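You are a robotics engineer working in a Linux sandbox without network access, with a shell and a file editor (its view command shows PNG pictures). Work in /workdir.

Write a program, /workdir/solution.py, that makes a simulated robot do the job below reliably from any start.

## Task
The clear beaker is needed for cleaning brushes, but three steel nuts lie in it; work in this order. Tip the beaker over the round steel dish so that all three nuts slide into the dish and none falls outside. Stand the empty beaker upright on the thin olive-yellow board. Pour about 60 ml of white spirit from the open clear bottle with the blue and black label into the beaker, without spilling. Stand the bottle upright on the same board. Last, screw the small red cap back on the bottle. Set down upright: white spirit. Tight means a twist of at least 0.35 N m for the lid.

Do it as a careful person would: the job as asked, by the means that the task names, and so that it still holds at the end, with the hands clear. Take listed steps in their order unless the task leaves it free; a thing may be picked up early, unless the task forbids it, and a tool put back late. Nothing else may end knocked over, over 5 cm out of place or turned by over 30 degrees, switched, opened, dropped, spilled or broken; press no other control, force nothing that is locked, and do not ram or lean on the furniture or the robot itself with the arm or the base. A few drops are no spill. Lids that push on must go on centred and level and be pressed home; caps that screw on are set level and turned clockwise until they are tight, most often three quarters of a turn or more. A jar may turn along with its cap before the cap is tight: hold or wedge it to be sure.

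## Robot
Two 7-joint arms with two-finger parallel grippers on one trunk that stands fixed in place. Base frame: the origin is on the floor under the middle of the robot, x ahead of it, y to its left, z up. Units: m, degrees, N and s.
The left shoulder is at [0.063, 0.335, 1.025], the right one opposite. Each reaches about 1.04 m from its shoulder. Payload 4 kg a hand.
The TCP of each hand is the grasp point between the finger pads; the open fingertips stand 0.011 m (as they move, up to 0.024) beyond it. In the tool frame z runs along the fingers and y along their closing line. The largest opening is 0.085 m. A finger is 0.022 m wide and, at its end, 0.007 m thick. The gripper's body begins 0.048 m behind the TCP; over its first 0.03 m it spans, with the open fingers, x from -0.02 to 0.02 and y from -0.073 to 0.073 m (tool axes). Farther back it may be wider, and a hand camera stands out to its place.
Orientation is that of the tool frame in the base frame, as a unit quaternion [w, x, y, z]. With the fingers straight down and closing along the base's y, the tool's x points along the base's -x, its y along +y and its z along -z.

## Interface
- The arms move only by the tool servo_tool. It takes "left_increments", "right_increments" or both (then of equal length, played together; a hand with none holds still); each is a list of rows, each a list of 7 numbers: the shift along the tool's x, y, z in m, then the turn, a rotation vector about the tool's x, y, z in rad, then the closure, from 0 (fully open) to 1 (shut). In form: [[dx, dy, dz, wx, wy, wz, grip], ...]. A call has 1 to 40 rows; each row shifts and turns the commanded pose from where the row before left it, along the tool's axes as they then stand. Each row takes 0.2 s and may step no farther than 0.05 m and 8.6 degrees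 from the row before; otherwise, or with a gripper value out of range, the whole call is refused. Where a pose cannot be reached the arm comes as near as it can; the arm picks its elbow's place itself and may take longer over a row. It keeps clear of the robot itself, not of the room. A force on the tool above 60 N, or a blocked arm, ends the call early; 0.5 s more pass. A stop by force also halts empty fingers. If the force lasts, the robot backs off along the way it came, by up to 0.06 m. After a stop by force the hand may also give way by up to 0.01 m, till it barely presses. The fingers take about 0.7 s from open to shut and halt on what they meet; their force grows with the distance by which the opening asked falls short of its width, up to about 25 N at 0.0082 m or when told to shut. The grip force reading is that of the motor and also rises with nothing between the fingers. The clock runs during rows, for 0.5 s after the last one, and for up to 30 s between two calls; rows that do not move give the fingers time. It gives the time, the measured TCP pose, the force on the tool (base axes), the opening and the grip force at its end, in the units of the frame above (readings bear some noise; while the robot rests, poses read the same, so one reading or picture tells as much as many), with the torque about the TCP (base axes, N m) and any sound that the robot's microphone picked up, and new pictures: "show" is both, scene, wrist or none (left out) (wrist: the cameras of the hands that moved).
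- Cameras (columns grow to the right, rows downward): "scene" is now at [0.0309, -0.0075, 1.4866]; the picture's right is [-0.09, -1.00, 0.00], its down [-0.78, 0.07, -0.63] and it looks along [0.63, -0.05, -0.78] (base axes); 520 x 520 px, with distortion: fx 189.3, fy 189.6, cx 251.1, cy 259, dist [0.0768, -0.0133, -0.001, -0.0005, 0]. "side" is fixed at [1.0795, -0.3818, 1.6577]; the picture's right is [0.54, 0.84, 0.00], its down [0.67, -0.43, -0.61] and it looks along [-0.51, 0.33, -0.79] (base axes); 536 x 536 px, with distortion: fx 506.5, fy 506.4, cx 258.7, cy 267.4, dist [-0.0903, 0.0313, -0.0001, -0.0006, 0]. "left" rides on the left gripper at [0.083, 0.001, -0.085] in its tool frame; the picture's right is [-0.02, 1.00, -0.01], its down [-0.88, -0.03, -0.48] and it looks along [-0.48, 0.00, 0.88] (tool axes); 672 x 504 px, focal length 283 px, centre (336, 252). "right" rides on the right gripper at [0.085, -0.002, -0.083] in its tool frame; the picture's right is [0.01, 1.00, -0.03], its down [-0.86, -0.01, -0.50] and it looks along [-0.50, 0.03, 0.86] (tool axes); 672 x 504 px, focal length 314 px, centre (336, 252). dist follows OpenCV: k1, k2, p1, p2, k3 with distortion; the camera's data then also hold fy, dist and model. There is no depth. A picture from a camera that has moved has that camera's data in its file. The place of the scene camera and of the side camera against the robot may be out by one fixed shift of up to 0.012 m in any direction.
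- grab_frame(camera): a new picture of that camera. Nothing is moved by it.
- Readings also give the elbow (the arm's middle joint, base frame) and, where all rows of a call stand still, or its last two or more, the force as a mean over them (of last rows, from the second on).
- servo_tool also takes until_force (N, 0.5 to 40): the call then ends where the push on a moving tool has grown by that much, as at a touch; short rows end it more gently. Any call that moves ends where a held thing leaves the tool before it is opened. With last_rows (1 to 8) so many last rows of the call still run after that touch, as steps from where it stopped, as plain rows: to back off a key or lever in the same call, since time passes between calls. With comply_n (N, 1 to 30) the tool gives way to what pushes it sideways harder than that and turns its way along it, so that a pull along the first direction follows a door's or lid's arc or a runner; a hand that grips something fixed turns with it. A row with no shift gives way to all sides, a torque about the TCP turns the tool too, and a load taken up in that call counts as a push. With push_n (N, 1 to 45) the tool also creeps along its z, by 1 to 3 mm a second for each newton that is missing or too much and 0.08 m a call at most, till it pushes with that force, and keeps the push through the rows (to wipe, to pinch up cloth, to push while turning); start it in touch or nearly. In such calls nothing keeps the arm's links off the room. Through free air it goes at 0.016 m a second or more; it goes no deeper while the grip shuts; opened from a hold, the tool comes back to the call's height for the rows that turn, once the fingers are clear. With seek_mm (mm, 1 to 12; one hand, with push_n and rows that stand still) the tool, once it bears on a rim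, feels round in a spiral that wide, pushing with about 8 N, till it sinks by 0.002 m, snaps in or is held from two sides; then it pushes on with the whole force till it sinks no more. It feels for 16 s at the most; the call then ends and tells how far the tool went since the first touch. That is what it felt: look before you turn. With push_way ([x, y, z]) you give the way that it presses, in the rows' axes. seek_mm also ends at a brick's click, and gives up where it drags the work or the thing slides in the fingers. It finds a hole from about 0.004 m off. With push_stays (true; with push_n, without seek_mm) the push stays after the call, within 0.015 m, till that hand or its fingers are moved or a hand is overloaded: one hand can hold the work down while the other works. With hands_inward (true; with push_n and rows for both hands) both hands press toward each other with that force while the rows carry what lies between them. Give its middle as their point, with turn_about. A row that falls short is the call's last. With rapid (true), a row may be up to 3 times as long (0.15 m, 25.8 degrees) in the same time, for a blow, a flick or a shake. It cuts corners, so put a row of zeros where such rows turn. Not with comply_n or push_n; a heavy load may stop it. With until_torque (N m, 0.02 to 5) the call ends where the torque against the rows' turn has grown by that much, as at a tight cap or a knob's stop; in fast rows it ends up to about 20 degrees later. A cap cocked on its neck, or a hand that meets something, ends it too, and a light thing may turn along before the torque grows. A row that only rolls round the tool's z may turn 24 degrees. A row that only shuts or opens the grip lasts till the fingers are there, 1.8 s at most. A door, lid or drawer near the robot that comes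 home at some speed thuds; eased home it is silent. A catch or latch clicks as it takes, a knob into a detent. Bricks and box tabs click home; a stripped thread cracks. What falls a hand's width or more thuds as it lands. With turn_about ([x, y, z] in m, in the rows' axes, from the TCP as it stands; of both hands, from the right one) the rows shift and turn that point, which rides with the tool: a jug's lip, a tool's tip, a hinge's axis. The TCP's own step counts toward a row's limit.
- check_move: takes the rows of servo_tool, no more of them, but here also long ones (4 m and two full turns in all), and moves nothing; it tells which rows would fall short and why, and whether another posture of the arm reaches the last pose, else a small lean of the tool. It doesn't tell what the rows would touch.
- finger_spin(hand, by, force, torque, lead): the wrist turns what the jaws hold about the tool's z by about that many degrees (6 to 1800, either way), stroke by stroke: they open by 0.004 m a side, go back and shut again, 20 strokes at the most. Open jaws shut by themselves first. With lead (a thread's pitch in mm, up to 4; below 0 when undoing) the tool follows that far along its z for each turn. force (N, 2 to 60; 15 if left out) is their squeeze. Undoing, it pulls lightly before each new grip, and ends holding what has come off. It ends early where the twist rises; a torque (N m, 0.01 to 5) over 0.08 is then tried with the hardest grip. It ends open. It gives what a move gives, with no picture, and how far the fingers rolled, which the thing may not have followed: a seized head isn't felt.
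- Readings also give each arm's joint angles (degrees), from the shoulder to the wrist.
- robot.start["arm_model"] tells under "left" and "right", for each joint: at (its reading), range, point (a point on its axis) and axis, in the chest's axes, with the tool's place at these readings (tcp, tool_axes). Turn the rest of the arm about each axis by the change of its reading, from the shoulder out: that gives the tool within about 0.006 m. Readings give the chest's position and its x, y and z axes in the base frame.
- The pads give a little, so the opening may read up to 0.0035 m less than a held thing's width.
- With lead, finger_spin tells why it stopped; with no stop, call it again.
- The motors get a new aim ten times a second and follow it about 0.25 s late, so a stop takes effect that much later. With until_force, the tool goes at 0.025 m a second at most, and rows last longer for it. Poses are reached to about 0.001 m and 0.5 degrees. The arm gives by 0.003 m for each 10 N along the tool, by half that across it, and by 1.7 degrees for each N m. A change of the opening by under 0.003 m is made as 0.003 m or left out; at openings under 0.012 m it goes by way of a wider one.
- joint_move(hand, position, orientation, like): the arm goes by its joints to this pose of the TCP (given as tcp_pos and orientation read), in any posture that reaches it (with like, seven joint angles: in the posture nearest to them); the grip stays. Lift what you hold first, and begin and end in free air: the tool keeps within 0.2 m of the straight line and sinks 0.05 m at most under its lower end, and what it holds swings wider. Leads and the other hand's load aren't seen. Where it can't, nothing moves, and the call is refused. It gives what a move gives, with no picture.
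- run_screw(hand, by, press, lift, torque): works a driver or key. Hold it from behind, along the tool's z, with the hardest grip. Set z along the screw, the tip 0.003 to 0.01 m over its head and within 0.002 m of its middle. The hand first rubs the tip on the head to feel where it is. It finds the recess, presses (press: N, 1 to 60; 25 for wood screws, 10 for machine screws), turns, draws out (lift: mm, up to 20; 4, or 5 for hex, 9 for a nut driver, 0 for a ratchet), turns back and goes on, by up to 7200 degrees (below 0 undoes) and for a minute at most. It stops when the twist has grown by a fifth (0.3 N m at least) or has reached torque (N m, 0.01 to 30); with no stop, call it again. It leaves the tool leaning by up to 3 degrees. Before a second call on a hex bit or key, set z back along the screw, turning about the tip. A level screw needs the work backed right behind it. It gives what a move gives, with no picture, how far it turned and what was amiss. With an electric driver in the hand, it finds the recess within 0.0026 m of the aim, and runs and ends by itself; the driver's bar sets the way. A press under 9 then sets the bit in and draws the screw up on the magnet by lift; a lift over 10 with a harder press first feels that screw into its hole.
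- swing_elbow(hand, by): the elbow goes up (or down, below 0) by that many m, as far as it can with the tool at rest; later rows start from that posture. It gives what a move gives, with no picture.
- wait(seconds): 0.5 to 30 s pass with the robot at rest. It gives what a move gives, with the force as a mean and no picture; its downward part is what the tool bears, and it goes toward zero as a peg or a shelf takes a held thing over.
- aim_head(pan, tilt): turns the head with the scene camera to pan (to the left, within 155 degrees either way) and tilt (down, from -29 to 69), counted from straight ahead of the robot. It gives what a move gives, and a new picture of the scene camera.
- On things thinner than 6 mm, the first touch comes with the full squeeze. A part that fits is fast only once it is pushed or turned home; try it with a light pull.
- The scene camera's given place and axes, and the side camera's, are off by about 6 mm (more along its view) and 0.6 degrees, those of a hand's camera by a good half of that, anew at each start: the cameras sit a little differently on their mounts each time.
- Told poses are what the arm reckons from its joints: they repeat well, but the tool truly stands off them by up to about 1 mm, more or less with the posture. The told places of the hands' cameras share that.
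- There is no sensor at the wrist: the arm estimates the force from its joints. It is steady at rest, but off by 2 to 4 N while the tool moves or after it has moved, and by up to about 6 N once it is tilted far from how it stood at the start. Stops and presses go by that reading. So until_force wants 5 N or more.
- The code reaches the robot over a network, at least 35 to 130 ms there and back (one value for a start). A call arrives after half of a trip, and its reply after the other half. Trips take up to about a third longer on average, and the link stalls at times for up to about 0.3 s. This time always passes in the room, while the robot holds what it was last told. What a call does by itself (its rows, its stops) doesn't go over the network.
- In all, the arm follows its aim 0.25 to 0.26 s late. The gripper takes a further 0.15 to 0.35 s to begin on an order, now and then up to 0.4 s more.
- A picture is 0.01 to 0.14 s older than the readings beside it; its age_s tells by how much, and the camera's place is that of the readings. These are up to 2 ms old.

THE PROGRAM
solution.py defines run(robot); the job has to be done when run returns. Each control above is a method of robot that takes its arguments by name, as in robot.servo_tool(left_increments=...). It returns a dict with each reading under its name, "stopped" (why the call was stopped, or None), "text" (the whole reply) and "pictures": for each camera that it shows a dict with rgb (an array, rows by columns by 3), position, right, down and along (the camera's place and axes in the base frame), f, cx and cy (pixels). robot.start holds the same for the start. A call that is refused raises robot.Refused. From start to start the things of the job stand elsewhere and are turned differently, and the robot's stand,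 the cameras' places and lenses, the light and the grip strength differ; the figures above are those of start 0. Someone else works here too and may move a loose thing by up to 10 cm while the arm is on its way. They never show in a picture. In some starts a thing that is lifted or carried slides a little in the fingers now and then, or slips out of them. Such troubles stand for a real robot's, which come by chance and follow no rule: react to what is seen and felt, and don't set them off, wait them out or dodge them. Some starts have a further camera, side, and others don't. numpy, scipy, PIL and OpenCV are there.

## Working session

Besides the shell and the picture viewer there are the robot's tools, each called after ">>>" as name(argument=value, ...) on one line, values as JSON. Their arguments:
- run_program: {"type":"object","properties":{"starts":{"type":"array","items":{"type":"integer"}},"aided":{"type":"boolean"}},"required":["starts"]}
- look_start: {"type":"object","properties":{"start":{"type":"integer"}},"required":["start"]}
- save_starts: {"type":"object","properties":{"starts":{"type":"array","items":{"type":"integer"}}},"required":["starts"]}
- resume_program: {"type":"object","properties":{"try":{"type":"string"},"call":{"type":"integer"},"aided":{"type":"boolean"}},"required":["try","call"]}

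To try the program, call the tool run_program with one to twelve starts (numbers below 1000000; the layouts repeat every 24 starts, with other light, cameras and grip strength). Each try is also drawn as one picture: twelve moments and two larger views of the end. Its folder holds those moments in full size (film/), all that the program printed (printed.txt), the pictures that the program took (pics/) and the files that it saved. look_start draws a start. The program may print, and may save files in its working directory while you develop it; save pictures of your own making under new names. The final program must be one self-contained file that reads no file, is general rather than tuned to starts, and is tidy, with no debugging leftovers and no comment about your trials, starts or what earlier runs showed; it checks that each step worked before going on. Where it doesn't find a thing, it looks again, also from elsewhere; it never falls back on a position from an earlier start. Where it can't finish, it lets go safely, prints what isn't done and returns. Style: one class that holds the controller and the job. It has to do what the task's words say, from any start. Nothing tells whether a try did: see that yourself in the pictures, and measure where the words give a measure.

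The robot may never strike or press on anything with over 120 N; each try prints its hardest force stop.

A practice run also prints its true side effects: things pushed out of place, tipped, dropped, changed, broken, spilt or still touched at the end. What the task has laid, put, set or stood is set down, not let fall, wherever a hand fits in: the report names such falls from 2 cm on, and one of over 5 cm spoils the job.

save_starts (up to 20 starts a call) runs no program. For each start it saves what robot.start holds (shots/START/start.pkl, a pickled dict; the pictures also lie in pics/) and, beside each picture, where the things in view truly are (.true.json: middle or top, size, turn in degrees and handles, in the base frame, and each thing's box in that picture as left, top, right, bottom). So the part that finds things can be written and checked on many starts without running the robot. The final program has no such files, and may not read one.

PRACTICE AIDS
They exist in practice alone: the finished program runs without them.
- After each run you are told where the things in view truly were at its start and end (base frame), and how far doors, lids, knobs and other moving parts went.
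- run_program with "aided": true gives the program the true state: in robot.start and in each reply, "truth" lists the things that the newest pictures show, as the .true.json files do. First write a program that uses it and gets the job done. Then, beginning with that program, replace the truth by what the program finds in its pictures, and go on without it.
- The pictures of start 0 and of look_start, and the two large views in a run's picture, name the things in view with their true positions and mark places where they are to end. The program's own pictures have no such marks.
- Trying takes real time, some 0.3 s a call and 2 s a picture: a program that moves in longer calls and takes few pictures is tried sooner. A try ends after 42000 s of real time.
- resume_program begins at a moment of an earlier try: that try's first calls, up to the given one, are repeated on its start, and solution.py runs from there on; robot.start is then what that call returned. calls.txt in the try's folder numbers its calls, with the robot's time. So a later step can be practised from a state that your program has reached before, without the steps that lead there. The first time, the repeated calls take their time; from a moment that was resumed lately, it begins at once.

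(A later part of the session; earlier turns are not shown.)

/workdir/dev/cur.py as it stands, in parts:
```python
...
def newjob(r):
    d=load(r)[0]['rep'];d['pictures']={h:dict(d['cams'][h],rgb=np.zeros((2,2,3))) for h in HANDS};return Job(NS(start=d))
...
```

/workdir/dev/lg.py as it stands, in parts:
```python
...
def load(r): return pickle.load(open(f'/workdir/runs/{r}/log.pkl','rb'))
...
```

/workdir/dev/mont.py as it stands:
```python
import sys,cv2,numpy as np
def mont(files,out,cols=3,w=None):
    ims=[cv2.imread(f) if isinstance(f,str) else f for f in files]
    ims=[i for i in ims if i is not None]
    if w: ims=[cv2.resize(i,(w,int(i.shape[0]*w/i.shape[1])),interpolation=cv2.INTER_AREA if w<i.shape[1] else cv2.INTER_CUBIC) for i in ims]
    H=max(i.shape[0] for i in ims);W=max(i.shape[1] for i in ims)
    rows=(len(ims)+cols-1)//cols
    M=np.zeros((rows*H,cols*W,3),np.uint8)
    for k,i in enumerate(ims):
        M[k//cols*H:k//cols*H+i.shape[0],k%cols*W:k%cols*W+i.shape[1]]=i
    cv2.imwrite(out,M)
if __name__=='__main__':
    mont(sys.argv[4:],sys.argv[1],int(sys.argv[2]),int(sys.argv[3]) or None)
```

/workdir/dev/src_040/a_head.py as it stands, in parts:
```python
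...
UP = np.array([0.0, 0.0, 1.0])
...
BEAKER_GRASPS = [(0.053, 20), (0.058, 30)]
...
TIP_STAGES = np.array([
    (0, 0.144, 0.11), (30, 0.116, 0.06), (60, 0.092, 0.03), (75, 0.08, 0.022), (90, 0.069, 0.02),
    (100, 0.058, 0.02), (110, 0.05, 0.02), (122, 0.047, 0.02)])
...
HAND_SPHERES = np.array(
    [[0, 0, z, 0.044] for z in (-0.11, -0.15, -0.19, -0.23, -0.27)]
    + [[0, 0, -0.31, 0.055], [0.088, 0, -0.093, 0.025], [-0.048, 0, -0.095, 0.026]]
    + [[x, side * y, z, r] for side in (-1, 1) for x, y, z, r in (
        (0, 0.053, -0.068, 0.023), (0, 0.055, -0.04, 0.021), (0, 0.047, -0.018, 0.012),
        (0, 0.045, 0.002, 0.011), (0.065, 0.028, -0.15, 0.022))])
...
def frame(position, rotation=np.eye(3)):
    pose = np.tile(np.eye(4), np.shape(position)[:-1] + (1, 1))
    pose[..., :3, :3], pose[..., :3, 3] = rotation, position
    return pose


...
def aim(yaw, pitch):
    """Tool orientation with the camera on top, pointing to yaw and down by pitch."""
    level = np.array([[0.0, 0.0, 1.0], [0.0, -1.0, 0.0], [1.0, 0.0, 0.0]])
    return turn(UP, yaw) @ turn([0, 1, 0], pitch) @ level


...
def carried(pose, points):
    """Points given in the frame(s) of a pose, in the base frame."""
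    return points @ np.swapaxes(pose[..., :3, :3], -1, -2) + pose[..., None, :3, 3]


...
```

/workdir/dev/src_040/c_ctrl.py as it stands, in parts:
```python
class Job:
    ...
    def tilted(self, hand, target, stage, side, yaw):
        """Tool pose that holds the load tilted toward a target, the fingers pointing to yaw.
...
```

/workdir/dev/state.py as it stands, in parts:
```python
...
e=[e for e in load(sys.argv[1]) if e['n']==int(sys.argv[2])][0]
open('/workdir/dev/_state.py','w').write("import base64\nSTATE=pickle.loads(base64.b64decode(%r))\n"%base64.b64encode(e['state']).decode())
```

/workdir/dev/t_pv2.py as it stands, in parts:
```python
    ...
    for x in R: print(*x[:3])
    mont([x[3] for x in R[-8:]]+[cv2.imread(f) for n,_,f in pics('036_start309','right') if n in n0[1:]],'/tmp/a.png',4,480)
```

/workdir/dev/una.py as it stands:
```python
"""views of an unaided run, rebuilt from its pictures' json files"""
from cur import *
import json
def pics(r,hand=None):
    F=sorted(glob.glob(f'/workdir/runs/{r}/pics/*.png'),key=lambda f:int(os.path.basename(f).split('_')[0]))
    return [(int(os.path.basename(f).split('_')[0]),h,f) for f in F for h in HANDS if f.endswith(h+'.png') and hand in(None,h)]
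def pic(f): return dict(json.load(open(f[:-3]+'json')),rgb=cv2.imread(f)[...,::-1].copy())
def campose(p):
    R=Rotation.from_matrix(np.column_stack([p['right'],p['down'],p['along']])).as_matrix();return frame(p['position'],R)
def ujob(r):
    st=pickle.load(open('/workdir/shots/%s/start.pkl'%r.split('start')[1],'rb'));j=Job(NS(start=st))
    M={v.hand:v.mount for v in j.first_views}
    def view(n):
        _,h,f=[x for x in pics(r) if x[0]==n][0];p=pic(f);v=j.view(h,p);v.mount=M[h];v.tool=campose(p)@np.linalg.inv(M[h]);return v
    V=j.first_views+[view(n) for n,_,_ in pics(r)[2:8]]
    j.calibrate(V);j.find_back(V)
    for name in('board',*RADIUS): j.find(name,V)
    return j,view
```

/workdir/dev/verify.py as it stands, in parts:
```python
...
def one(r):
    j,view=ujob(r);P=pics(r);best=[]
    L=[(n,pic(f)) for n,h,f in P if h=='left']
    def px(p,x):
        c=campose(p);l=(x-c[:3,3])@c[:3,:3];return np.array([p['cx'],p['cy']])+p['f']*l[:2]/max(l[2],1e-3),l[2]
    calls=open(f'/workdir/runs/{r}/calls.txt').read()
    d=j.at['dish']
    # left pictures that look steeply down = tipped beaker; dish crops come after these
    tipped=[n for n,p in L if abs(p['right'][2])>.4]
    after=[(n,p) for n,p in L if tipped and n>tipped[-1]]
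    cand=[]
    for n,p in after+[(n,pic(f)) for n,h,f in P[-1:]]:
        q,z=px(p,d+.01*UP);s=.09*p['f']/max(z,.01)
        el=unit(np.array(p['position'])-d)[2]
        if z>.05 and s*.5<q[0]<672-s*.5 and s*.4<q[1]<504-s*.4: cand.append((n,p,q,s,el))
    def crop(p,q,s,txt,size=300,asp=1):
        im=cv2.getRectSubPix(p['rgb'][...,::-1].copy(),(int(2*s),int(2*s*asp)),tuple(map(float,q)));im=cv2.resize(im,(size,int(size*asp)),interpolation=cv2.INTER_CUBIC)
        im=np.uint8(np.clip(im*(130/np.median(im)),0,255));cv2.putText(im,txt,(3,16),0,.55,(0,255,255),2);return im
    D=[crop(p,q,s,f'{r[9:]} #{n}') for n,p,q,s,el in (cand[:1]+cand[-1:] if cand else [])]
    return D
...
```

>>> run_program(starts=[312,313,314,315,316,317,318,319,320,321,322,323], aided=false)

```text
start 312: the program ran to its end; ended at 322 s after 245 calls; force stops 0; side effects: none; picture: runs/040_start312/film.png
truly, at the start (base frame, m): lab beaker middle [0.609, -0.076, 0.808], turned 63.0 degrees; steel parts dish middle [0.711, 0.217, 0.781], turned -148.0 degrees; painted hardboard offcut middle [0.632, -0.186, 0.762], turned -103.0 degrees; white spirit bottle middle [0.775, -0.398, 0.882], turned 116.0 degrees
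truly, at the end (base frame, m): lab beaker middle [0.7, -0.204, 0.812], turned 60.0 degrees; steel parts dish middle [0.711, 0.217, 0.781], turned -148.0 degrees; steel nut middle [0.666, 0.234, 0.783], turned -141.0 degrees; steel nut middle [0.68, 0.256, 0.778], turned 30.0 degrees; steel nut middle [0.678, 0.221, 0.778], turned -20.0 degrees; painted hardboard offcut middle [0.632, -0.186, 0.762], turned -103.0 degrees; white spirit bottle middle [0.565, -0.173, 0.886], turned -16.0 degrees; lid middle [0.565, -0.173, 1.0], turned -73.0 degrees
truly, parts that move: extractor switch turns from 0 (shut) to 50 (open) degrees: -0 at the start, -0 to -0 on the way, -0 at the end; filter door turns from 0 (shut) to 110 (open) degrees: 0 at the start, 0 to 0 on the way, 0 at the end; dust drawer slides from 0 (shut) to 90 (open) mm: 0 at the start, 0 to 0 on the way, 0 at the end; extractor fan turns from 0 (shut) to 360 (open) degrees: 0 at the start, 0 to 0 on the way, 0 at the end; table crank turns from 0 (shut) to 8000 (open) degrees: -0 at the start, -0 to -0 on the way, -0 at the end
The beaker holds about 56 ml.
The job is done.

start 313: the program ran to its end; ended at 335 s after 258 calls; force stops 0; side effects: table nut on the floor; picture: runs/040_start313/film.png
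truly, at the start (base frame, m): lab beaker middle [0.733, -0.012, 0.814], turned 149.0 degrees; steel parts dish middle [0.603, 0.489, 0.788], turned 120.0 degrees; painted hardboard offcut middle [0.621, -0.056, 0.769], turned 0.0 degrees; white spirit bottle middle [0.841, -0.162, 0.888], turned -161.0 degrees
truly, at the end (base frame, m): lab beaker middle [0.622, 0.008, 0.818], turned 157.0 degrees; steel parts dish middle [0.603, 0.489, 0.788], turned 120.0 degrees; steel nut middle [0.548, 0.489, 0.789], turned -161.0 degrees; painted hardboard offcut middle [0.621, -0.056, 0.769], turned 0.0 degrees; white spirit bottle middle [0.622, -0.118, 0.892], turned 163.0 degrees; lid middle [0.622, -0.118, 1.006], turned -77.0 degrees; extractor switch middle [0.867, 0.258, 1.056], turned to -0.0 degrees (shut 0.0, open 50.0); filter door middle [0.87, 0.378, 0.968], turned to 0.0 degrees (shut 0.0, open 110.0)
truly, parts that move: extractor switch turns from 0 (shut) to 50 (open) degrees: -0 at the start, -0 to -0 on the way, -0 at the end; filter door turns from 0 (shut) to 110 (open) degrees: 0 at the start, 0 to 0 on the way, 0 at the end; extractor fan turns from 0 (shut) to 360 (open) degrees: 0 at the start, 0 to 0 on the way, 0 at the end; dust drawer slides from 0 (shut) to 90 (open) mm: 0 at the start, 0 to 0 on the way, 0 at the end; table crank turns from 0 (shut) to 8000 (open) degrees: -0 at the start, -0 to -0 on the way, -0 at the end
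The beaker holds about 63 ml.
The job is done.

start 314: the program ran to its end; ended at 318 s after 240 calls; force stops 0; side effects: none; picture: runs/040_start314/film.png
truly, at the start (base frame, m): lab beaker middle [0.665, 0.081, 0.8], turned 76.0 degrees; steel parts dish middle [0.633, 0.302, 0.774], turned 74.0 degrees; painted hardboard offcut middle [0.611, -0.109, 0.755], turned -67.0 degrees; white spirit bottle middle [0.731, -0.397, 0.874], turned 146.0 degrees; extractor switch middle [0.84, 0.1, 1.042], turned to -0.0 degrees (shut 0.0, open 50.0); lid middle [0.573, -0.333, 0.764], turned -144.0 degrees
truly, at the end (base frame, m): lab beaker middle [0.67, -0.085, 0.804], turned 65.0 degrees; steel parts dish middle [0.633, 0.302, 0.774], turned 74.0 degrees; steel nut middle [0.589, 0.308, 0.776], turned -59.0 degrees; steel nut middle [0.61, 0.35, 0.775], turned -160.0 degrees; steel nut middle [0.599, 0.318, 0.771], turned -62.0 degrees; painted hardboard offcut middle [0.612, -0.11, 0.755], turned -67.0 degrees; white spirit bottle middle [0.55, -0.133, 0.878], turned 117.0 degrees; lid middle [0.55, -0.133, 0.992], turned 21.0 degrees; filter door middle [0.858, 0.218, 0.954], turned to 0.0 degrees (shut 0.0, open 110.0); extractor switch middle [0.84, 0.1, 1.042], turned to -0.0 degrees (shut 0.0, open 50.0)
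truly, parts that move: extractor switch turns from 0 (shut) to 50 (open) degrees: -0 at the start, -0 to -0 on the way, -0 at the end; filter door turns from 0 (shut) to 110 (open) degrees: 0 at the start, 0 to 0 on the way, 0 at the end; extractor fan turns from 0 (shut) to 360 (open) degrees: 0 at the start, 0 to 0 on the way, 0 at the end; dust drawer slides from 0 (shut) to 90 (open) mm: 0 at the start, 0 to 0 on the way, 0 at the end; table crank turns from 0 (shut) to 8000 (open) degrees: -0 at the start, -0 to -0 on the way, -0 at the end
The beaker holds about 57 ml.
The job is done.

start 315: the program ran to its end; ended at 362 s after 267 calls; force stops 0; side effects: none; picture: runs/040_start315/film.png
truly, at the start (base frame, m): lab beaker middle [0.703, 0.078, 0.806], turned 112.0 degrees; steel parts dish middle [0.707, 0.486, 0.779], turned -45.0 degrees; painted hardboard offcut middle [0.768, -0.144, 0.76], turned 164.0 degrees; white spirit bottle middle [0.764, -0.357, 0.88], turned -130.0 degrees
truly, at the end (base frame, m): lab beaker middle [0.785, -0.079, 0.81], turned 105.0 degrees; steel parts dish middle [0.706, 0.486, 0.779], turned -45.0 degrees; steel nut middle [0.657, 0.499, 0.776], turned 83.0 degrees; steel nut middle [0.676, 0.47, 0.776], turned -98.0 degrees; painted hardboard offcut middle [0.769, -0.144, 0.76], turned 164.0 degrees; white spirit bottle middle [0.749, -0.207, 0.884], turned -159.0 degrees; lid middle [0.749, -0.207, 0.998], turned -59.0 degrees; filter door middle [0.876, 0.275, 0.96], turned to 0.0 degrees (shut 0.0, open 110.0); extractor switch middle [0.867, 0.156, 1.047], turned to -0.0 degrees (shut 0.0, open 50.0)
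truly, parts that move: filter door turns from 0 (shut) to 110 (open) degrees: 0 at the start, 0 to 0 on the way, 0 at the end; extractor switch turns from 0 (shut) to 50 (open) degrees: -0 at the start, -0 to -0 on the way, -0 at the end; extractor fan turns from 0 (shut) to 360 (open) degrees: 0 at the start, 0 to 0 on the way, 0 at the end; dust drawer slides from 0 (shut) to 90 (open) mm: 0 at the start, 0 to 0 on the way, 0 at the end; table crank turns from 0 (shut) to 8000 (open) degrees: -0 at the start, -0 to -0 on the way, -0 at the end; table vice screw turns from -634 (shut) to 2336 (open) degrees: 0 at the start, 0 to 0 on the way, 0 at the end; drill table slides from 0 (shut) to 200 (open) mm: -0 at the start, -0 to -0 on the way, -0 at the end
The beaker holds about 57 ml.
The job is done.

start 316: the program ran to its end; ended at 335 s after 255 calls; force stops 0; side effects: none; picture: runs/040_start316/film.png
truly, at the start (base frame, m): lab beaker middle [0.658, 0.092, 0.804], turned -172.0 degrees; steel parts dish middle [0.817, 0.53, 0.777], turned 116.0 degrees; painted hardboard offcut middle [0.693, -0.092, 0.758], turned -14.0 degrees; white spirit bottle middle [0.816, -0.323, 0.878], turned 4.0 degrees
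truly, at the end (base frame, m): lab beaker middle [0.708, -0.026, 0.807], turned -166.0 degrees; steel parts dish middle [0.817, 0.53, 0.777], turned 116.0 degrees; steel nut middle [0.79, 0.484, 0.779], turned 53.0 degrees; steel nut middle [0.776, 0.495, 0.782], turned -43.0 degrees; painted hardboard offcut middle [0.693, -0.092, 0.758], turned -14.0 degrees; white spirit bottle middle [0.674, -0.157, 0.881], turned -19.0 degrees; lid middle [0.674, -0.157, 0.995], turned -41.0 degrees
truly, parts that move: extractor switch turns from 0 (shut) to 50 (open) degrees: -0 at the start, -0 to -0 on the way, -0 at the end; filter door turns from 0 (shut) to 110 (open) degrees: 0 at the start, 0 to 0 on the way, 0 at the end; dust drawer slides from 0 (shut) to 90 (open) mm: 0 at the start, 0 to 0 on the way, 0 at the end; extractor fan turns from 0 (shut) to 360 (open) degrees: 0 at the start, 0 to 0 on the way, 0 at the end; table crank turns from 0 (shut) to 8000 (open) degrees: -0 at the start, -0 to -0 on the way, -0 at the end; table vice screw turns from -634 (shut) to 2336 (open) degrees: 0 at the start, 0 to 0 on the way, 0 at the end; drill table slides from 0 (shut) to 200 (open) mm: -0 at the start, -0 to -0 on the way, -0 at the end; table vice jaw slides from -7 (shut) to 26 (open) mm: 0 at the start, 0 to 0 on the way, 0 at the end
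Could not tip the nuts into the dish: it found no way there; nothing moved
The beaker holds about 59 ml.
The job is done.

start 317: the program ran to its end; ended at 374 s after 303 calls; force stops 0; side effects: none; picture: runs/040_start317/film.png
truly, at the start (base frame, m): lab beaker middle [0.82, 0.117, 0.799], turned 94.0 degrees; steel parts dish middle [0.84, 0.433, 0.772], turned -129.0 degrees; painted hardboard offcut middle [0.658, -0.123, 0.753], turned 145.0 degrees; white spirit bottle middle [0.798, -0.333, 0.873], turned 50.0 degrees
truly, at the end (base frame, m): lab beaker middle [0.696, -0.071, 0.803], turned 84.0 degrees; steel parts dish middle [0.84, 0.433, 0.772], turned -129.0 degrees; steel nut middle [0.836, 0.385, 0.77], turned 85.0 degrees; steel nut middle [0.829, 0.402, 0.774], turned -149.0 degrees; steel nut middle [0.857, 0.397, 0.77], turned -76.0 degrees; painted hardboard offcut middle [0.659, -0.123, 0.753], turned 145.0 degrees; white spirit bottle middle [0.623, -0.177, 0.877], turned 30.0 degrees; lid middle [0.623, -0.177, 0.991], turned 45.0 degrees
truly, parts that move: extractor switch turns from 0 (shut) to 50 (open) degrees: -0 at the start, -0 to -0 on the way, -0 at the end; filter door turns from 0 (shut) to 110 (open) degrees: 0 at the start, 0 to 0 on the way, 0 at the end; dust drawer slides from 0 (shut) to 90 (open) mm: 0 at the start, 0 to 0 on the way, 0 at the end; table crank turns from 0 (shut) to 8000 (open) degrees: -0 at the start, -0 to -0 on the way, -0 at the end; table vice screw turns from -634 (shut) to 2336 (open) degrees: 0 at the start, 0 to 0 on the way, 0 at the end; drill table slides from 0 (shut) to 200 (open) mm: -0 at the start, -0 to -0 on the way, -0 at the end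; extractor fan turns from 0 (shut) to 360 (open) degrees: 0 at the start, 0 to 0 on the way, 0 at the end
Could not tip the nuts into the dish: the beaker has slipped from the fingers
Could not tip the nuts into the dish: the beaker has slid too far in the fingers
The beaker holds about 58 ml.
The job is done.

start 318: the program ran to its end; ended at 324 s after 253 calls; force stops 0; side effects: none; picture: runs/040_start318/film.png
truly, at the start (base frame, m): lab beaker middle [0.552, -0.028, 0.802], turned -3.0 degrees; steel parts dish middle [0.704, 0.332, 0.775], turned 143.0 degrees; steel nut middle [0.566, -0.037, 0.763], turned -3.0 degrees; painted hardboard offcut middle [0.658, -0.256, 0.756], turned 115.0 degrees; white spirit bottle middle [0.641, -0.438, 0.876], turned 143.0 degrees; lid middle [0.541, -0.389, 0.765], turned -72.0 degrees; extractor switch middle [0.84, 0.052, 1.044], turned to -0.0 degrees (shut 0.0, open 50.0)
truly, at the end (base frame, m): lab beaker middle [0.717, -0.231, 0.806], turned 9.0 degrees; steel parts dish middle [0.704, 0.332, 0.775], turned 143.0 degrees; steel nut middle [0.655, 0.342, 0.777], turned 90.0 degrees; steel nut middle [0.69, 0.332, 0.773], turned -10.0 degrees; steel nut middle [0.666, 0.352, 0.773], turned -142.0 degrees; painted hardboard offcut middle [0.658, -0.256, 0.756], turned 115.0 degrees; white spirit bottle middle [0.6, -0.283, 0.88], turned 118.0 degrees; lid middle [0.6, -0.283, 0.994], turned -9.0 degrees; filter door middle [0.863, 0.169, 0.956], turned to 0.0 degrees (shut 0.0, open 110.0); extractor plug middle [0.888, -0.362, 0.869], turned -94.0 degrees
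truly, parts that move: extractor switch turns from 0 (shut) to 50 (open) degrees: -0 at the start, -0 to -0 on the way, -0 at the end; filter door turns from 0 (shut) to 110 (open) degrees: 0 at the start, 0 to 0 on the way, 0 at the end; extractor fan turns from 0 (shut) to 360 (open) degrees: 0 at the start, 0 to 0 on the way, 0 at the end; dust drawer slides from 0 (shut) to 90 (open) mm: 0 at the start, 0 to 0 on the way, 0 at the end; table crank turns from 0 (shut) to 8000 (open) degrees: -0 at the start, -0 to -0 on the way, -0 at the end
The beaker holds about 55 ml.
The job is done.

start 319: the program ran to its end; ended at 346 s after 255 calls; force stops 0; side effects: none; picture: runs/040_start319/film.png
truly, at the start (base frame, m): lab beaker middle [0.798, 0.102, 0.8], turned 162.0 degrees; steel parts dish middle [0.668, 0.279, 0.773], turned -178.0 degrees; painted hardboard offcut middle [0.718, -0.181, 0.754], turned 78.0 degrees; white spirit bottle middle [0.743, -0.347, 0.874], turned -53.0 degrees; lid middle [0.6, -0.308, 0.763], turned -144.0 degrees
truly, at the end (base frame, m): lab beaker middle [0.788, -0.196, 0.804], turned 139.0 degrees; steel parts dish middle [0.668, 0.279, 0.773], turned -178.0 degrees; steel nut middle [0.666, 0.325, 0.771], turned 7.0 degrees; steel nut middle [0.625, 0.297, 0.775], turned 138.0 degrees; steel nut middle [0.663, 0.289, 0.775], turned 86.0 degrees; painted hardboard offcut middle [0.718, -0.181, 0.754], turned 78.0 degrees; white spirit bottle middle [0.65, -0.163, 0.878], turned -95.0 degrees; lid middle [0.65, -0.163, 0.992], turned -71.0 degrees; filter door middle [0.918, 0.253, 0.954], turned to 0.0 degrees (shut 0.0, open 110.0)
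truly, parts that move: filter door turns from 0 (shut) to 110 (open) degrees: 0 at the start, 0 to 0 on the way, 0 at the end; extractor switch turns from 0 (shut) to 50 (open) degrees: -0 at the start, -0 to -0 on the way, -0 at the end; extractor fan turns from 0 (shut) to 360 (open) degrees: 0 at the start, 0 to 0 on the way, 0 at the end; dust drawer slides from 0 (shut) to 90 (open) mm: 0 at the start, 0 to 0 on the way, 0 at the end
Could not pour 60 ml of white spirit: the bottle has slid down to the bench
The beaker holds about 55 ml.
The job is done.

start 320: the program ran to its end; ended at 337 s after 254 calls; force stops 0; side effects: none; picture: runs/040_start320/film.png
truly, at the start (base frame, m): lab beaker middle [0.775, 0.147, 0.8], turned 175.0 degrees; steel parts dish middle [0.697, 0.49, 0.773], turned 154.0 degrees; painted hardboard offcut middle [0.65, -0.096, 0.754], turned 111.0 degrees; white spirit bottle middle [0.747, -0.312, 0.874], turned 23.0 degrees; lid middle [0.61, -0.285, 0.763], turned -65.0 degrees
truly, at the end (base frame, m): lab beaker middle [0.714, -0.071, 0.804], turned 159.0 degrees; steel parts dish middle [0.697, 0.49, 0.773], turned 154.0 degrees; steel nut middle [0.683, 0.528, 0.771], turned 178.0 degrees; steel nut middle [0.667, 0.491, 0.771], turned 111.0 degrees; steel nut middle [0.646, 0.494, 0.771], turned -124.0 degrees; painted hardboard offcut middle [0.65, -0.096, 0.754], turned 111.0 degrees; white spirit bottle middle [0.594, -0.12, 0.878], turned 1.0 degrees; lid middle [0.594, -0.12, 0.992], turned 93.0 degrees; filter door middle [0.888, 0.282, 0.954], turned to 0.0 degrees (shut 0.0, open 110.0); extractor switch middle [0.872, 0.164, 1.041], turned to -0.0 degrees (shut 0.0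, open 50.0)
truly, parts that move: filter door turns from 0 (shut) to 110 (open) degrees: 0 at the start, 0 to 0 on the way, 0 at the end; extractor switch turns from 0 (shut) to 50 (open) degrees: -0 at the start, -0 to -0 on the way, -0 at the end; extractor fan turns from 0 (shut) to 360 (open) degrees: 0 at the start, 0 to 0 on the way, 0 at the end; dust drawer slides from 0 (shut) to 90 (open) mm: 0 at the start, 0 to 0 on the way, 0 at the end; table crank turns from 0 (shut) to 8000 (open) degrees: -0 at the start, -0 to -0 on the way, -0 at the end; table vice screw turns from -634 (shut) to 2336 (open) degrees: 0 at the start, 0 to 0 on the way, 0 at the end
The beaker holds about 59 ml.
The job is done.

start 321: the program ran to its end; ended at 580 s after 371 calls; force stops 0; side effects: none; picture: runs/040_start321/film.png
truly, at the start (base frame, m): lab beaker middle [0.611, 0.084, 0.802], turned -43.0 degrees; steel parts dish middle [0.738, 0.358, 0.775], turned 90.0 degrees; painted hardboard offcut middle [0.74, -0.139, 0.756], turned -136.0 degrees; white spirit bottle middle [0.784, -0.374, 0.876], turned 142.0 degrees
truly, at the end (base frame, m): lab beaker middle [0.787, -0.187, 0.806], turned -44.0 degrees; steel parts dish middle [0.738, 0.358, 0.775], turned 90.0 degrees; steel nut middle [0.701, 0.355, 0.772], turned -10.0 degrees; steel nut middle [0.739, 0.347, 0.772], turned 180.0 degrees; steel nut middle [0.775, 0.372, 0.776], turned -5.0 degrees; painted hardboard offcut middle [0.741, -0.139, 0.756], turned -136.0 degrees; white spirit bottle middle [0.698, -0.09, 0.88], turned 157.0 degrees; lid middle [0.698, -0.09, 0.994], turned 126.0 degrees
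truly, parts that move: extractor switch turns from 0 (shut) to 50 (open) degrees: -0 at the start, -0 to -0 on the way, -0 at the end; filter door turns from 0 (shut) to 110 (open) degrees: 0 at the start, 0 to 0 on the way, 0 at the end; dust drawer slides from 0 (shut) to 90 (open) mm: 0 at the start, 0 to 0 on the way, 0 at the end; extractor fan turns from 0 (shut) to 360 (open) degrees: 0 at the start, 0 to 0 on the way, 0 at the end; table crank turns from 0 (shut) to 8000 (open) degrees: -0 at the start, -0 to -0 on the way, -0 at the end
Could not screw the cap on: the cap does not go on the neck
Could not screw the cap on: the bottle is not where it was
The beaker holds about 56 ml.
The job is done.

start 322: the program ran to its end; ended at 363 s after 264 calls; force stops 0; side effects: none; picture: runs/040_start322/film.png
truly, at the start (base frame, m): lab beaker middle [0.819, 0.121, 0.816], turned 86.0 degrees; steel parts dish middle [0.677, 0.452, 0.79], turned -148.0 degrees; painted hardboard offcut middle [0.67, 0.111, 0.771], turned 14.0 degrees; white spirit bottle middle [0.847, -0.236, 0.89], turned -165.0 degrees; lid middle [0.666, -0.259, 0.78], turned -118.0 degrees
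truly, at the end (base frame, m): lab beaker middle [0.653, 0.171, 0.82], turned 86.0 degrees; steel parts dish middle [0.677, 0.452, 0.79], turned -148.0 degrees; steel nut middle [0.672, 0.438, 0.787], turned -177.0 degrees; steel nut middle [0.645, 0.49, 0.787], turned -23.0 degrees; steel nut middle [0.629, 0.449, 0.787], turned -79.0 degrees; painted hardboard offcut middle [0.67, 0.111, 0.771], turned 14.0 degrees; white spirit bottle middle [0.683, 0.049, 0.894], turned -169.0 degrees; lid middle [0.683, 0.049, 1.008], turned 52.0 degrees; filter door middle [0.915, 0.333, 0.97], turned to 0.0 degrees (shut 0.0, open 110.0); extractor switch middle [0.905, 0.214, 1.058], turned to -0.0 degrees (shut 0.0, open 50.0)
truly, parts that move: filter door turns from 0 (shut) to 110 (open) degrees: 0 at the start, 0 to 0 on the way, 0 at the end; extractor switch turns from 0 (shut) to 50 (open) degrees: -0 at the start, -0 to -0 on the way, -0 at the end; dust drawer slides from 0 (shut) to 90 (open) mm: 0 at the start, 0 to 0 on the way, 0 at the end; table crank turns from 0 (shut) to 8000 (open) degrees: -0 at the start, -0 to -0 on the way, -0 at the end; extractor fan turns from 0 (shut) to 360 (open) degrees: 0 at the start, 0 to 0 on the way, 0 at the end
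The beaker holds about 58 ml.
The job is done.

start 323: the program ran to its end; ended at 361 s after 256 calls; force stops 0; side effects: none; picture: runs/040_start323/film.png
truly, at the start (base frame, m): lab beaker middle [0.714, 0.087, 0.81], turned 21.0 degrees; steel parts dish middle [0.772, 0.34, 0.784], turned -151.0 degrees; painted hardboard offcut middle [0.726, -0.127, 0.764], turned 64.0 degrees; white spirit bottle middle [0.785, -0.368, 0.884], turned -21.0 degrees
truly, at the end (base frame, m): lab beaker middle [0.787, -0.157, 0.814], turned 7.0 degrees; steel parts dish middle [0.772, 0.34, 0.784], turned -151.0 degrees; steel nut middle [0.728, 0.337, 0.78], turned -78.0 degrees; steel nut middle [0.769, 0.318, 0.78], turned -31.0 degrees; steel nut middle [0.726, 0.364, 0.78], turned -17.0 degrees; painted hardboard offcut middle [0.727, -0.127, 0.764], turned 64.0 degrees; white spirit bottle middle [0.666, -0.1, 0.888], turned -158.0 degrees; lid middle [0.666, -0.1, 1.002], turned -60.0 degrees
truly, parts that move: extractor switch turns from 0 (shut) to 50 (open) degrees: -0 at the start, -0 to -0 on the way, -0 at the end; filter door turns from 0 (shut) to 110 (open) degrees: 0 at the start, 0 to 0 on the way, 0 at the end; dust drawer slides from 0 (shut) to 90 (open) mm: 0 at the start, 0 to 0 on the way, 0 at the end; table crank turns from 0 (shut) to 8000 (open) degrees: -0 at the start, -0 to -0 on the way, -0 at the end; extractor fan turns from 0 (shut) to 360 (open) degrees: 0 at the start, 0 to 0 on the way, 0 at the end
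The beaker holds about 58 ml.
The job is done.
```

```bash
cd /workdir/dev; cat > /tmp/v3.py <<'EOF'
import sys;sys.path.insert(0,'/workdir/dev')
from una import *
r=sys.argv[1];P=[x for x in pics(r) if eval(sys.argv[2],dict(n=x[0],h=x[1]))];print([(n,h[0]) for n,h,_ in P]);A=[]
for n,h,f in P:
    im=cv2.imread(f);cv2.putText(im,f'{r[9:]} #{n}',(5,495),0,.8,(0,255,255),2);A.append(im)
mont(A,'/tmp/a.png',int(sys.argv[3]),int(sys.argv[4]))
EOF
cp /tmp/v3.py upics.py; python3 upics.py 040_start313 "42<n<62" 3 600; ls ../runs/040_start313/film
```

```text
[(44, 'l'), (45, 'l'), (54, 'l'), (55, 'l'), (57, 'l'), (59, 'l')]
00_0s.png
01_27s.png
02_66s.png
03_83s.png
04_104s.png
05_123s.png
06_148s.png
07_174s.png
08_209s.png
09_253s.png
10_299s.png
11_335s.png
```

View /tmp/a.png

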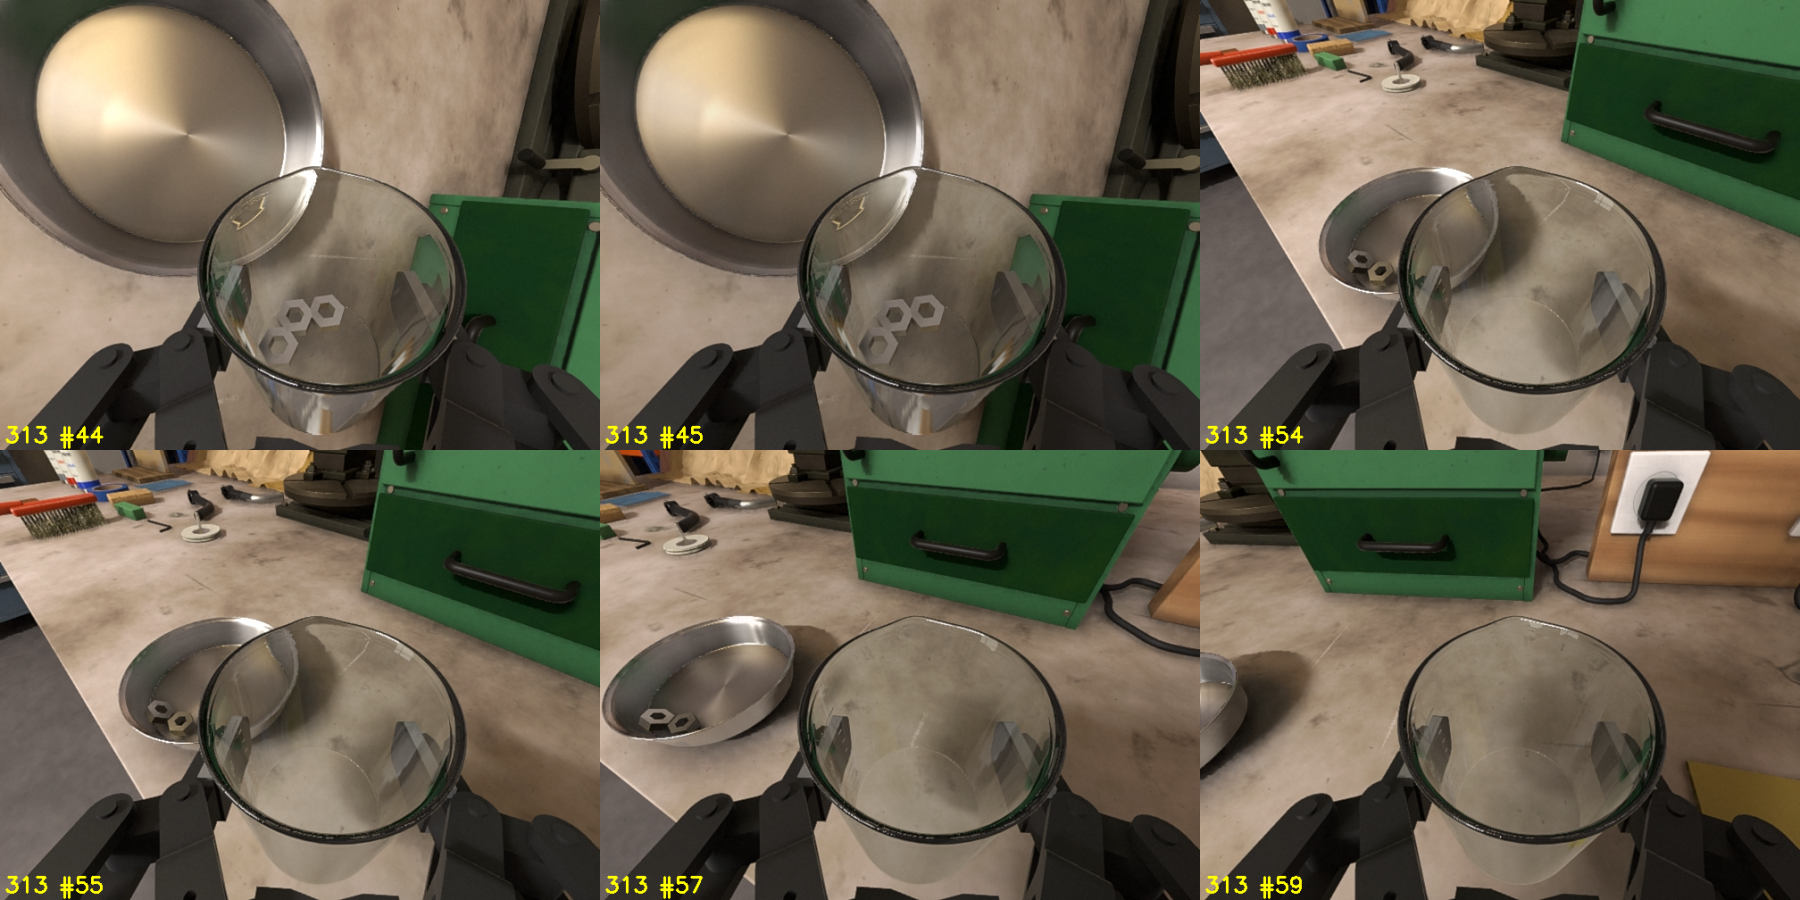

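```bash
cd /workdir/dev && cat > t_clear.py <<'EOF'
from cur import *
np.set_printoptions(precision=0,suppress=True,linewidth=200)
j=newjob('039_start302')
def clear(stage,side,h,p,slid=0):
    l=j.load['left']=NS(name='beaker',seat=np.linalg.inv(frame((h+slid)*UP,aim(0,p))))
    P=j.tilted('left',np.zeros(3),stage,side,0)
    wall=np.array([[.0355*np.cos(a),.0355*np.sin(a),z] for z in np.linspace(0,.095,40) for a in np.arange(72)*np.pi/36]+[[.041*np.cos(a),.041*np.sin(a),.095] for a in np.arange(72)*np.pi/36])
    out=[]
    for pts,r in((carried(P,HAND_SPHERES[:,:3]),HAND_SPHERES[:,3]),(carried(P@l.seat,wall),0)):
        rad=np.hypot(pts[:,0],pts[:,1])
        d=np.min([np.hypot(rad-R,pts[:,2]-Z) for R,Z in np.linspace([.064,0],[.074,.042],15)],axis=0)-r
        out+=[d.min(),(pts[:,2]-r).min()]
    return np.array(out[:3])*1e3
if __name__=='__main__':
  for name,S in(('now',TIP_STAGES[2:]),('new',[(60,.092,.035),(75,.072,.036),(90,.056,.038),(100,.048,.038),(110,.042,.036),(122,.041,.034)])):
    print(name,'hand-rim, hand-bench, beaker-rim for side 40/50/60/70, grasp 1; side 50, 60 grasp 2; side 50 slid')
    for st in S: print(np.array(st)*[1,1e3,1e3],*[clear(st,s,*BEAKER_GRASPS[0]) for s in(40,50,60,70)],'|',*[clear(st,s,*BEAKER_GRASPS[1]) for s in(50,60)],clear(st,50,*BEAKER_GRASPS[0],.011))
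EOF
python3 t_clear.py; grep -n . ../runs/040_start321/calls.txt | sed -n 205,290p | awk '{printf "%s:%s ", $2,substr($4,1,2)}'; python3 upics.py 040_start317 "19<n<45" 4 450
```

```text
now hand-rim, hand-bench, beaker-rim for side 40/50/60/70, grasp 1; side 50, 60 grasp 2; side 50 slid
[60. 92. 30.] [22. 64. 21.] [17. 59. 21.] [14. 55. 21.] [12. 53. 21.] | [20. 61. 21.] [18. 58. 21.] [24. 65. 21.]
[75. 80. 22.] [20. 62. 23.] [16. 57. 23.] [13. 53. 23.] [ 6. 48. 23.] | [18. 59. 23.] [16. 54. 23.] [22. 60. 23.]
[90. 69. 20.] [21. 63. 27.] [16. 57. 27.] [12. 53. 27.] [ 2. 44. 27.] | [17. 57. 27.] [11. 53. 27.] [20. 57. 27.]
[100.  58.  20.] [17. 59. 25.] [13. 54. 25.] [ 6. 48. 25.] [-4. 38. 25.] | [13. 53. 25.] [ 3. 45. 25.] [15. 52. 25.]
[110.  50.  20.] [17. 58. 25.] [12. 53. 25.] [ 2. 44. 25.] [-7. 35. 25.] | [ 7. 49. 25.] [-1. 39. 25.] [ 9. 49. 25.]
[122.  47.  20.] [13. 50. 32.] [ 7. 44. 32.] [ 1. 38. 32.] [-6. 30. 32.] | [-8. 26. 32.] [-11.  22.  32.] [ 8. 39. 32.]
new hand-rim, hand-bench, beaker-rim for side 40/50/60/70, grasp 1; side 50, 60 grasp 2; side 50 slid
[60. 92. 35.] [22. 64. 23.] [17. 59. 23.] [13. 55. 23.] [11. 53. 23.] | [20. 61. 23.] [16. 58. 23.] [23. 65. 23.]
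[75. 72. 36.] [15. 54. 19.] [ 9. 49. 19.] [ 4. 45. 19.] [-0. 40. 19.] | [ 9. 51. 19.] [ 4. 46. 19.] [10. 52. 19.]
[90. 56. 38.] [12. 50. 14.] [ 6. 44. 14.] [ 2. 40. 14.] [-6. 31. 14.] | [ 4. 44. 14.] [-1. 40. 14.] [ 2. 44. 14.]
[100.  48.  38.] [11. 49. 12.] [ 6. 44. 12.] [ 1. 38. 12.] [-7. 28. 12.] | [ 3. 43. 12.] [-7. 35. 12.] [-0. 42. 12.]
[110.  42.  36.] [ 9. 50. 13.] [ 5. 45. 13.] [-2. 36. 13.] [-9. 27. 13.] | [-1. 41. 13.] [-10.  31.  13.] [-1. 41. 13.]
[122.  41.  34.] [ 3. 44. 20.] [-3. 38. 20.] [-10.  32.  20.] [-17.  24.  20.] | [-22.  20.  20.] [-24.  16.  20.] [-5. 33. 20.]
234.6:se 235.8:se 236.8:se 242.7:jo 242.8:gr 244.7:se 244.8:gr 246.7:se 246.8:gr 248.5:se 249.5:se 251.5:se 251.6:gr 253.7:se 262.5:jo 264.1:se 264.2:gr 265.6:se 265.7:gr 267.3:se 267.4:gr 269.5:se 272.1:se 289.2:se 291.2:se 291.3:gr 292.9:se 292.9:gr 294.5:se 294.6:gr 296.8:se 299.0:se 316.2:se 318.2:se 318.3:gr 319.9:se 320.0:gr 321.6:se 321.6:gr 323.9:se 327.9:se 330.3:se 330.4:gr 331.8:se 331.9:gr 333.5:se 333.6:gr 335.8:se 339.8:se 342.2:se 344.2:se 344.3:gr 346.6:se 346.6:gr 349.0:se 349.1:gr 351.6:se 351.6:gr 354.0:se 354.1:gr 358.0:se 360.5:se 362.3:se 363.2:se 364.2:se 365.2:se 367.0:se 368.0:se 369.0:se 370.4:se 371.4:se 374.6:se 378.3:jo 382.6:jo 389.4:jo 389.5:gr 390.7:jo 390.8:gr 395.2:jo 395.3:gr 400.6:jo 400.7:gr 402.2:jo 402.3:gr 404.6:jo 404.6:gr [(22, 'l'), (24, 'l'), (30, 'l'), (34, 'l'), (39, 'l'), (43, 'l')]
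```

View /tmp/a.png

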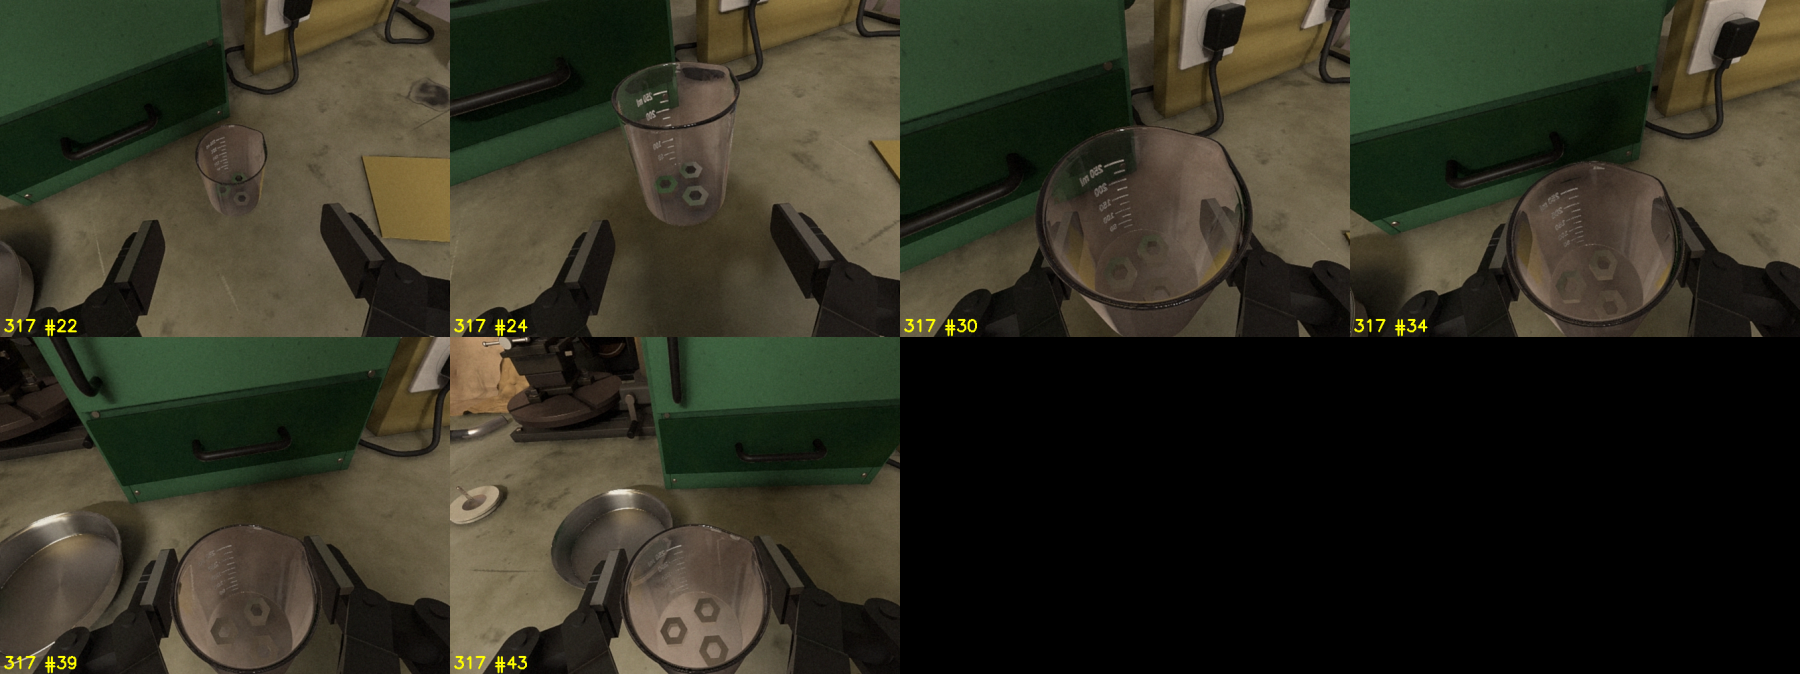

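```bash
cd /workdir/dev; cat > /tmp/v4.py <<'EOF'
import sys;sys.path.insert(0,'/workdir/dev')
from una import *
np.set_printoptions(precision=1,suppress=True,linewidth=200)
r='040_start321';j,view=ujob(r);A=[]
for n,h,f in pics(r,'right'):
    if 225<n<285:
        v=view(n);print(n,(v.tool[:3,3]-[.698,-.09,.758])*1e3,round(float(np.degrees(np.arcsin(-v.tool[2,2])))),end='; ')
        im=cv2.imread(f);cv2.putText(im,f'#{n}',(5,495),0,.9,(0,255,255),2);A.append(im)
mont(A[:16],'/tmp/a.png',4,460)
EOF
python3 /tmp/v4.py
```

```text
Traceback (most recent call last):
  File "/tmp/v4.py", line 4, in <module>
    r='040_start321';j,view=ujob(r);A=[]
                            ~~~~^^^
  File "/workdir/dev/una.py", line 11, in ujob
    st=pickle.load(open('/workdir/shots/%s/start.pkl'%r.split('start')[1],'rb'));j=Job(NS(start=st))
                   ~~~~^^^^^^^^^^^^^^^^^^^^^^^^^^^^^^^^^^^^^^^^^^^^^^^^^^^^^^^^
FileNotFoundError: [Errno 2] No such file or directory: '/workdir/shots/321/start.pkl'
```

View /tmp/a.png

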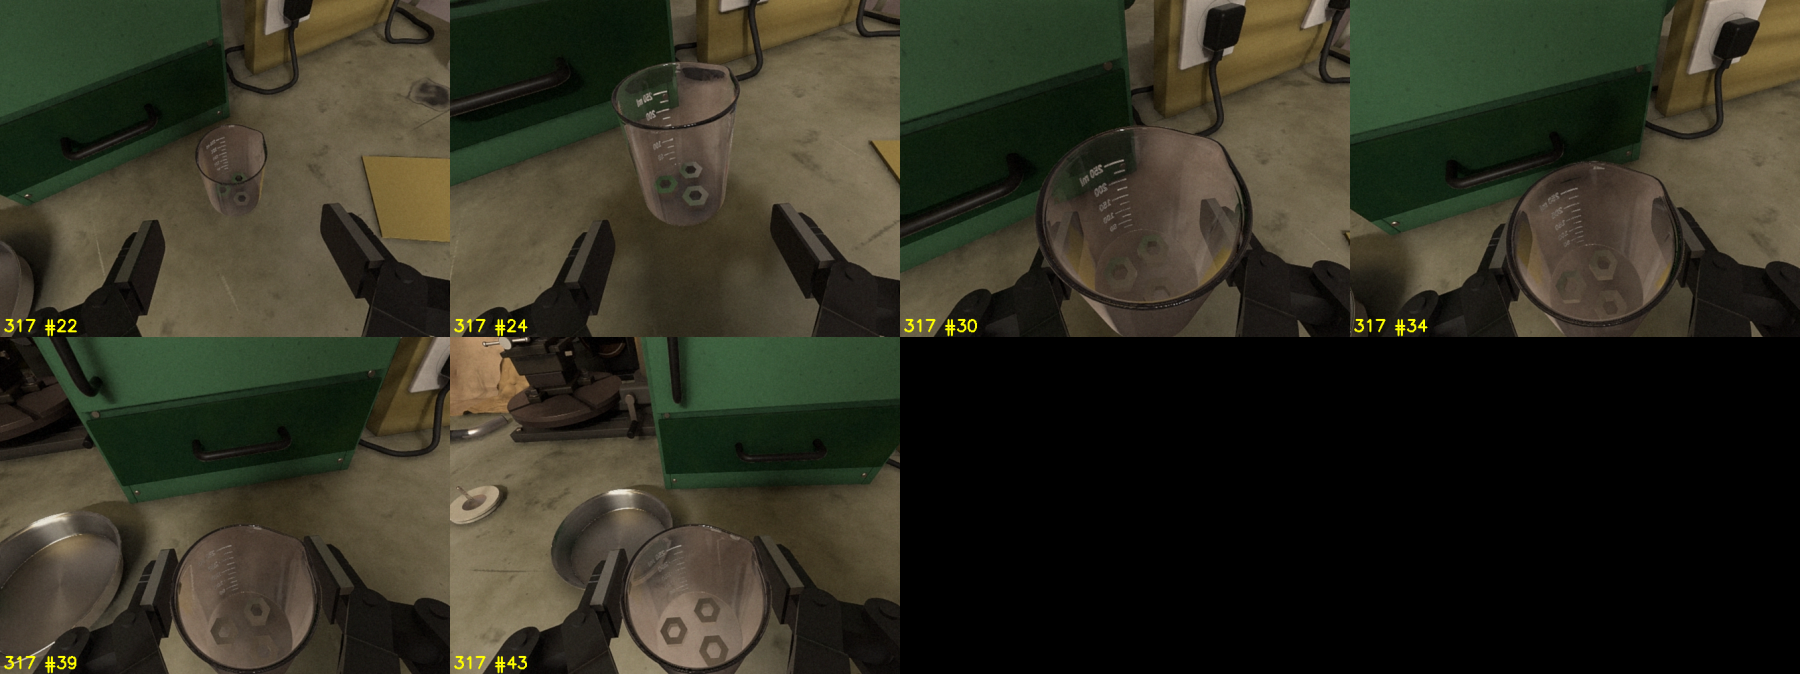

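>>> save_starts(starts=[312,313,314,315,316,317,318,319,320,321,322,323])

```text
shots/312: start.pkl, pics/000_scene.true.json, pics/000_right.true.json, pics/000_left.true.json, pics/000_side.true.json
shots/313: start.pkl, pics/000_scene.true.json, pics/000_right.true.json, pics/000_left.true.json, pics/000_side.true.json
shots/314: start.pkl, pics/000_scene.true.json, pics/000_right.true.json, pics/000_left.true.json, pics/000_side.true.json
shots/315: start.pkl, pics/000_scene.true.json, pics/000_right.true.json, pics/000_left.true.json, pics/000_side.true.json
shots/316: start.pkl, pics/000_scene.true.json, pics/000_right.true.json, pics/000_left.true.json, pics/000_side.true.json
shots/317: start.pkl, pics/000_scene.true.json, pics/000_right.true.json, pics/000_left.true.json, pics/000_side.true.json
shots/318: start.pkl, pics/000_scene.true.json, pics/000_right.true.json, pics/000_left.true.json, pics/000_side.true.json
shots/319: start.pkl, pics/000_scene.true.json, pics/000_right.true.json, pics/000_left.true.json, pics/000_side.true.json
shots/320: start.pkl, pics/000_scene.true.json, pics/000_right.true.json, pics/000_left.true.json, pics/000_side.true.json
shots/321: start.pkl, pics/000_scene.true.json, pics/000_right.true.json, pics/000_left.true.json, pics/000_side.true.json
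shots/322: start.pkl, pics/000_scene.true.json, pics/000_right.true.json, pics/000_left.true.json, pics/000_side.true.json
shots/323: start.pkl, pics/000_scene.true.json, pics/000_right.true.json, pics/000_left.true.json, pics/000_side.true.json
```

```bash
cd /workdir/dev && python3 /tmp/v4.py
```

```text
235 [ -92.3 -265.4  134.4] 60; 237 [ -92.6 -266.2   54.6] 60; 239 [ -92.7 -265.3   23.3] 60; 243 [ -92.9 -265.4   70.2] 60; 248 [ -5.4  -4.5 312.7] 60; 250 [  8.3 -47.9 312.7] 60; 252 [-46.9 -23.7 313.3] 60; 258 [-12.1 -12.7 306.6] 60; 260 [  0.3 -57.  306.2] 60; 262 [-54.  -31.9 307. ] 60; 268 [ -4.3 -27.7 307. ] 60; 270 [  8.4 -71.8 305.7] 60; 272 [-46.8 -48.1 306.5] 60; 276 [ -1.3 -34.2 306.4] 60; 278 [ 12.6 -77.7 306. ] 60; 281 [-42.5 -53.9 307.6] 60; 
```

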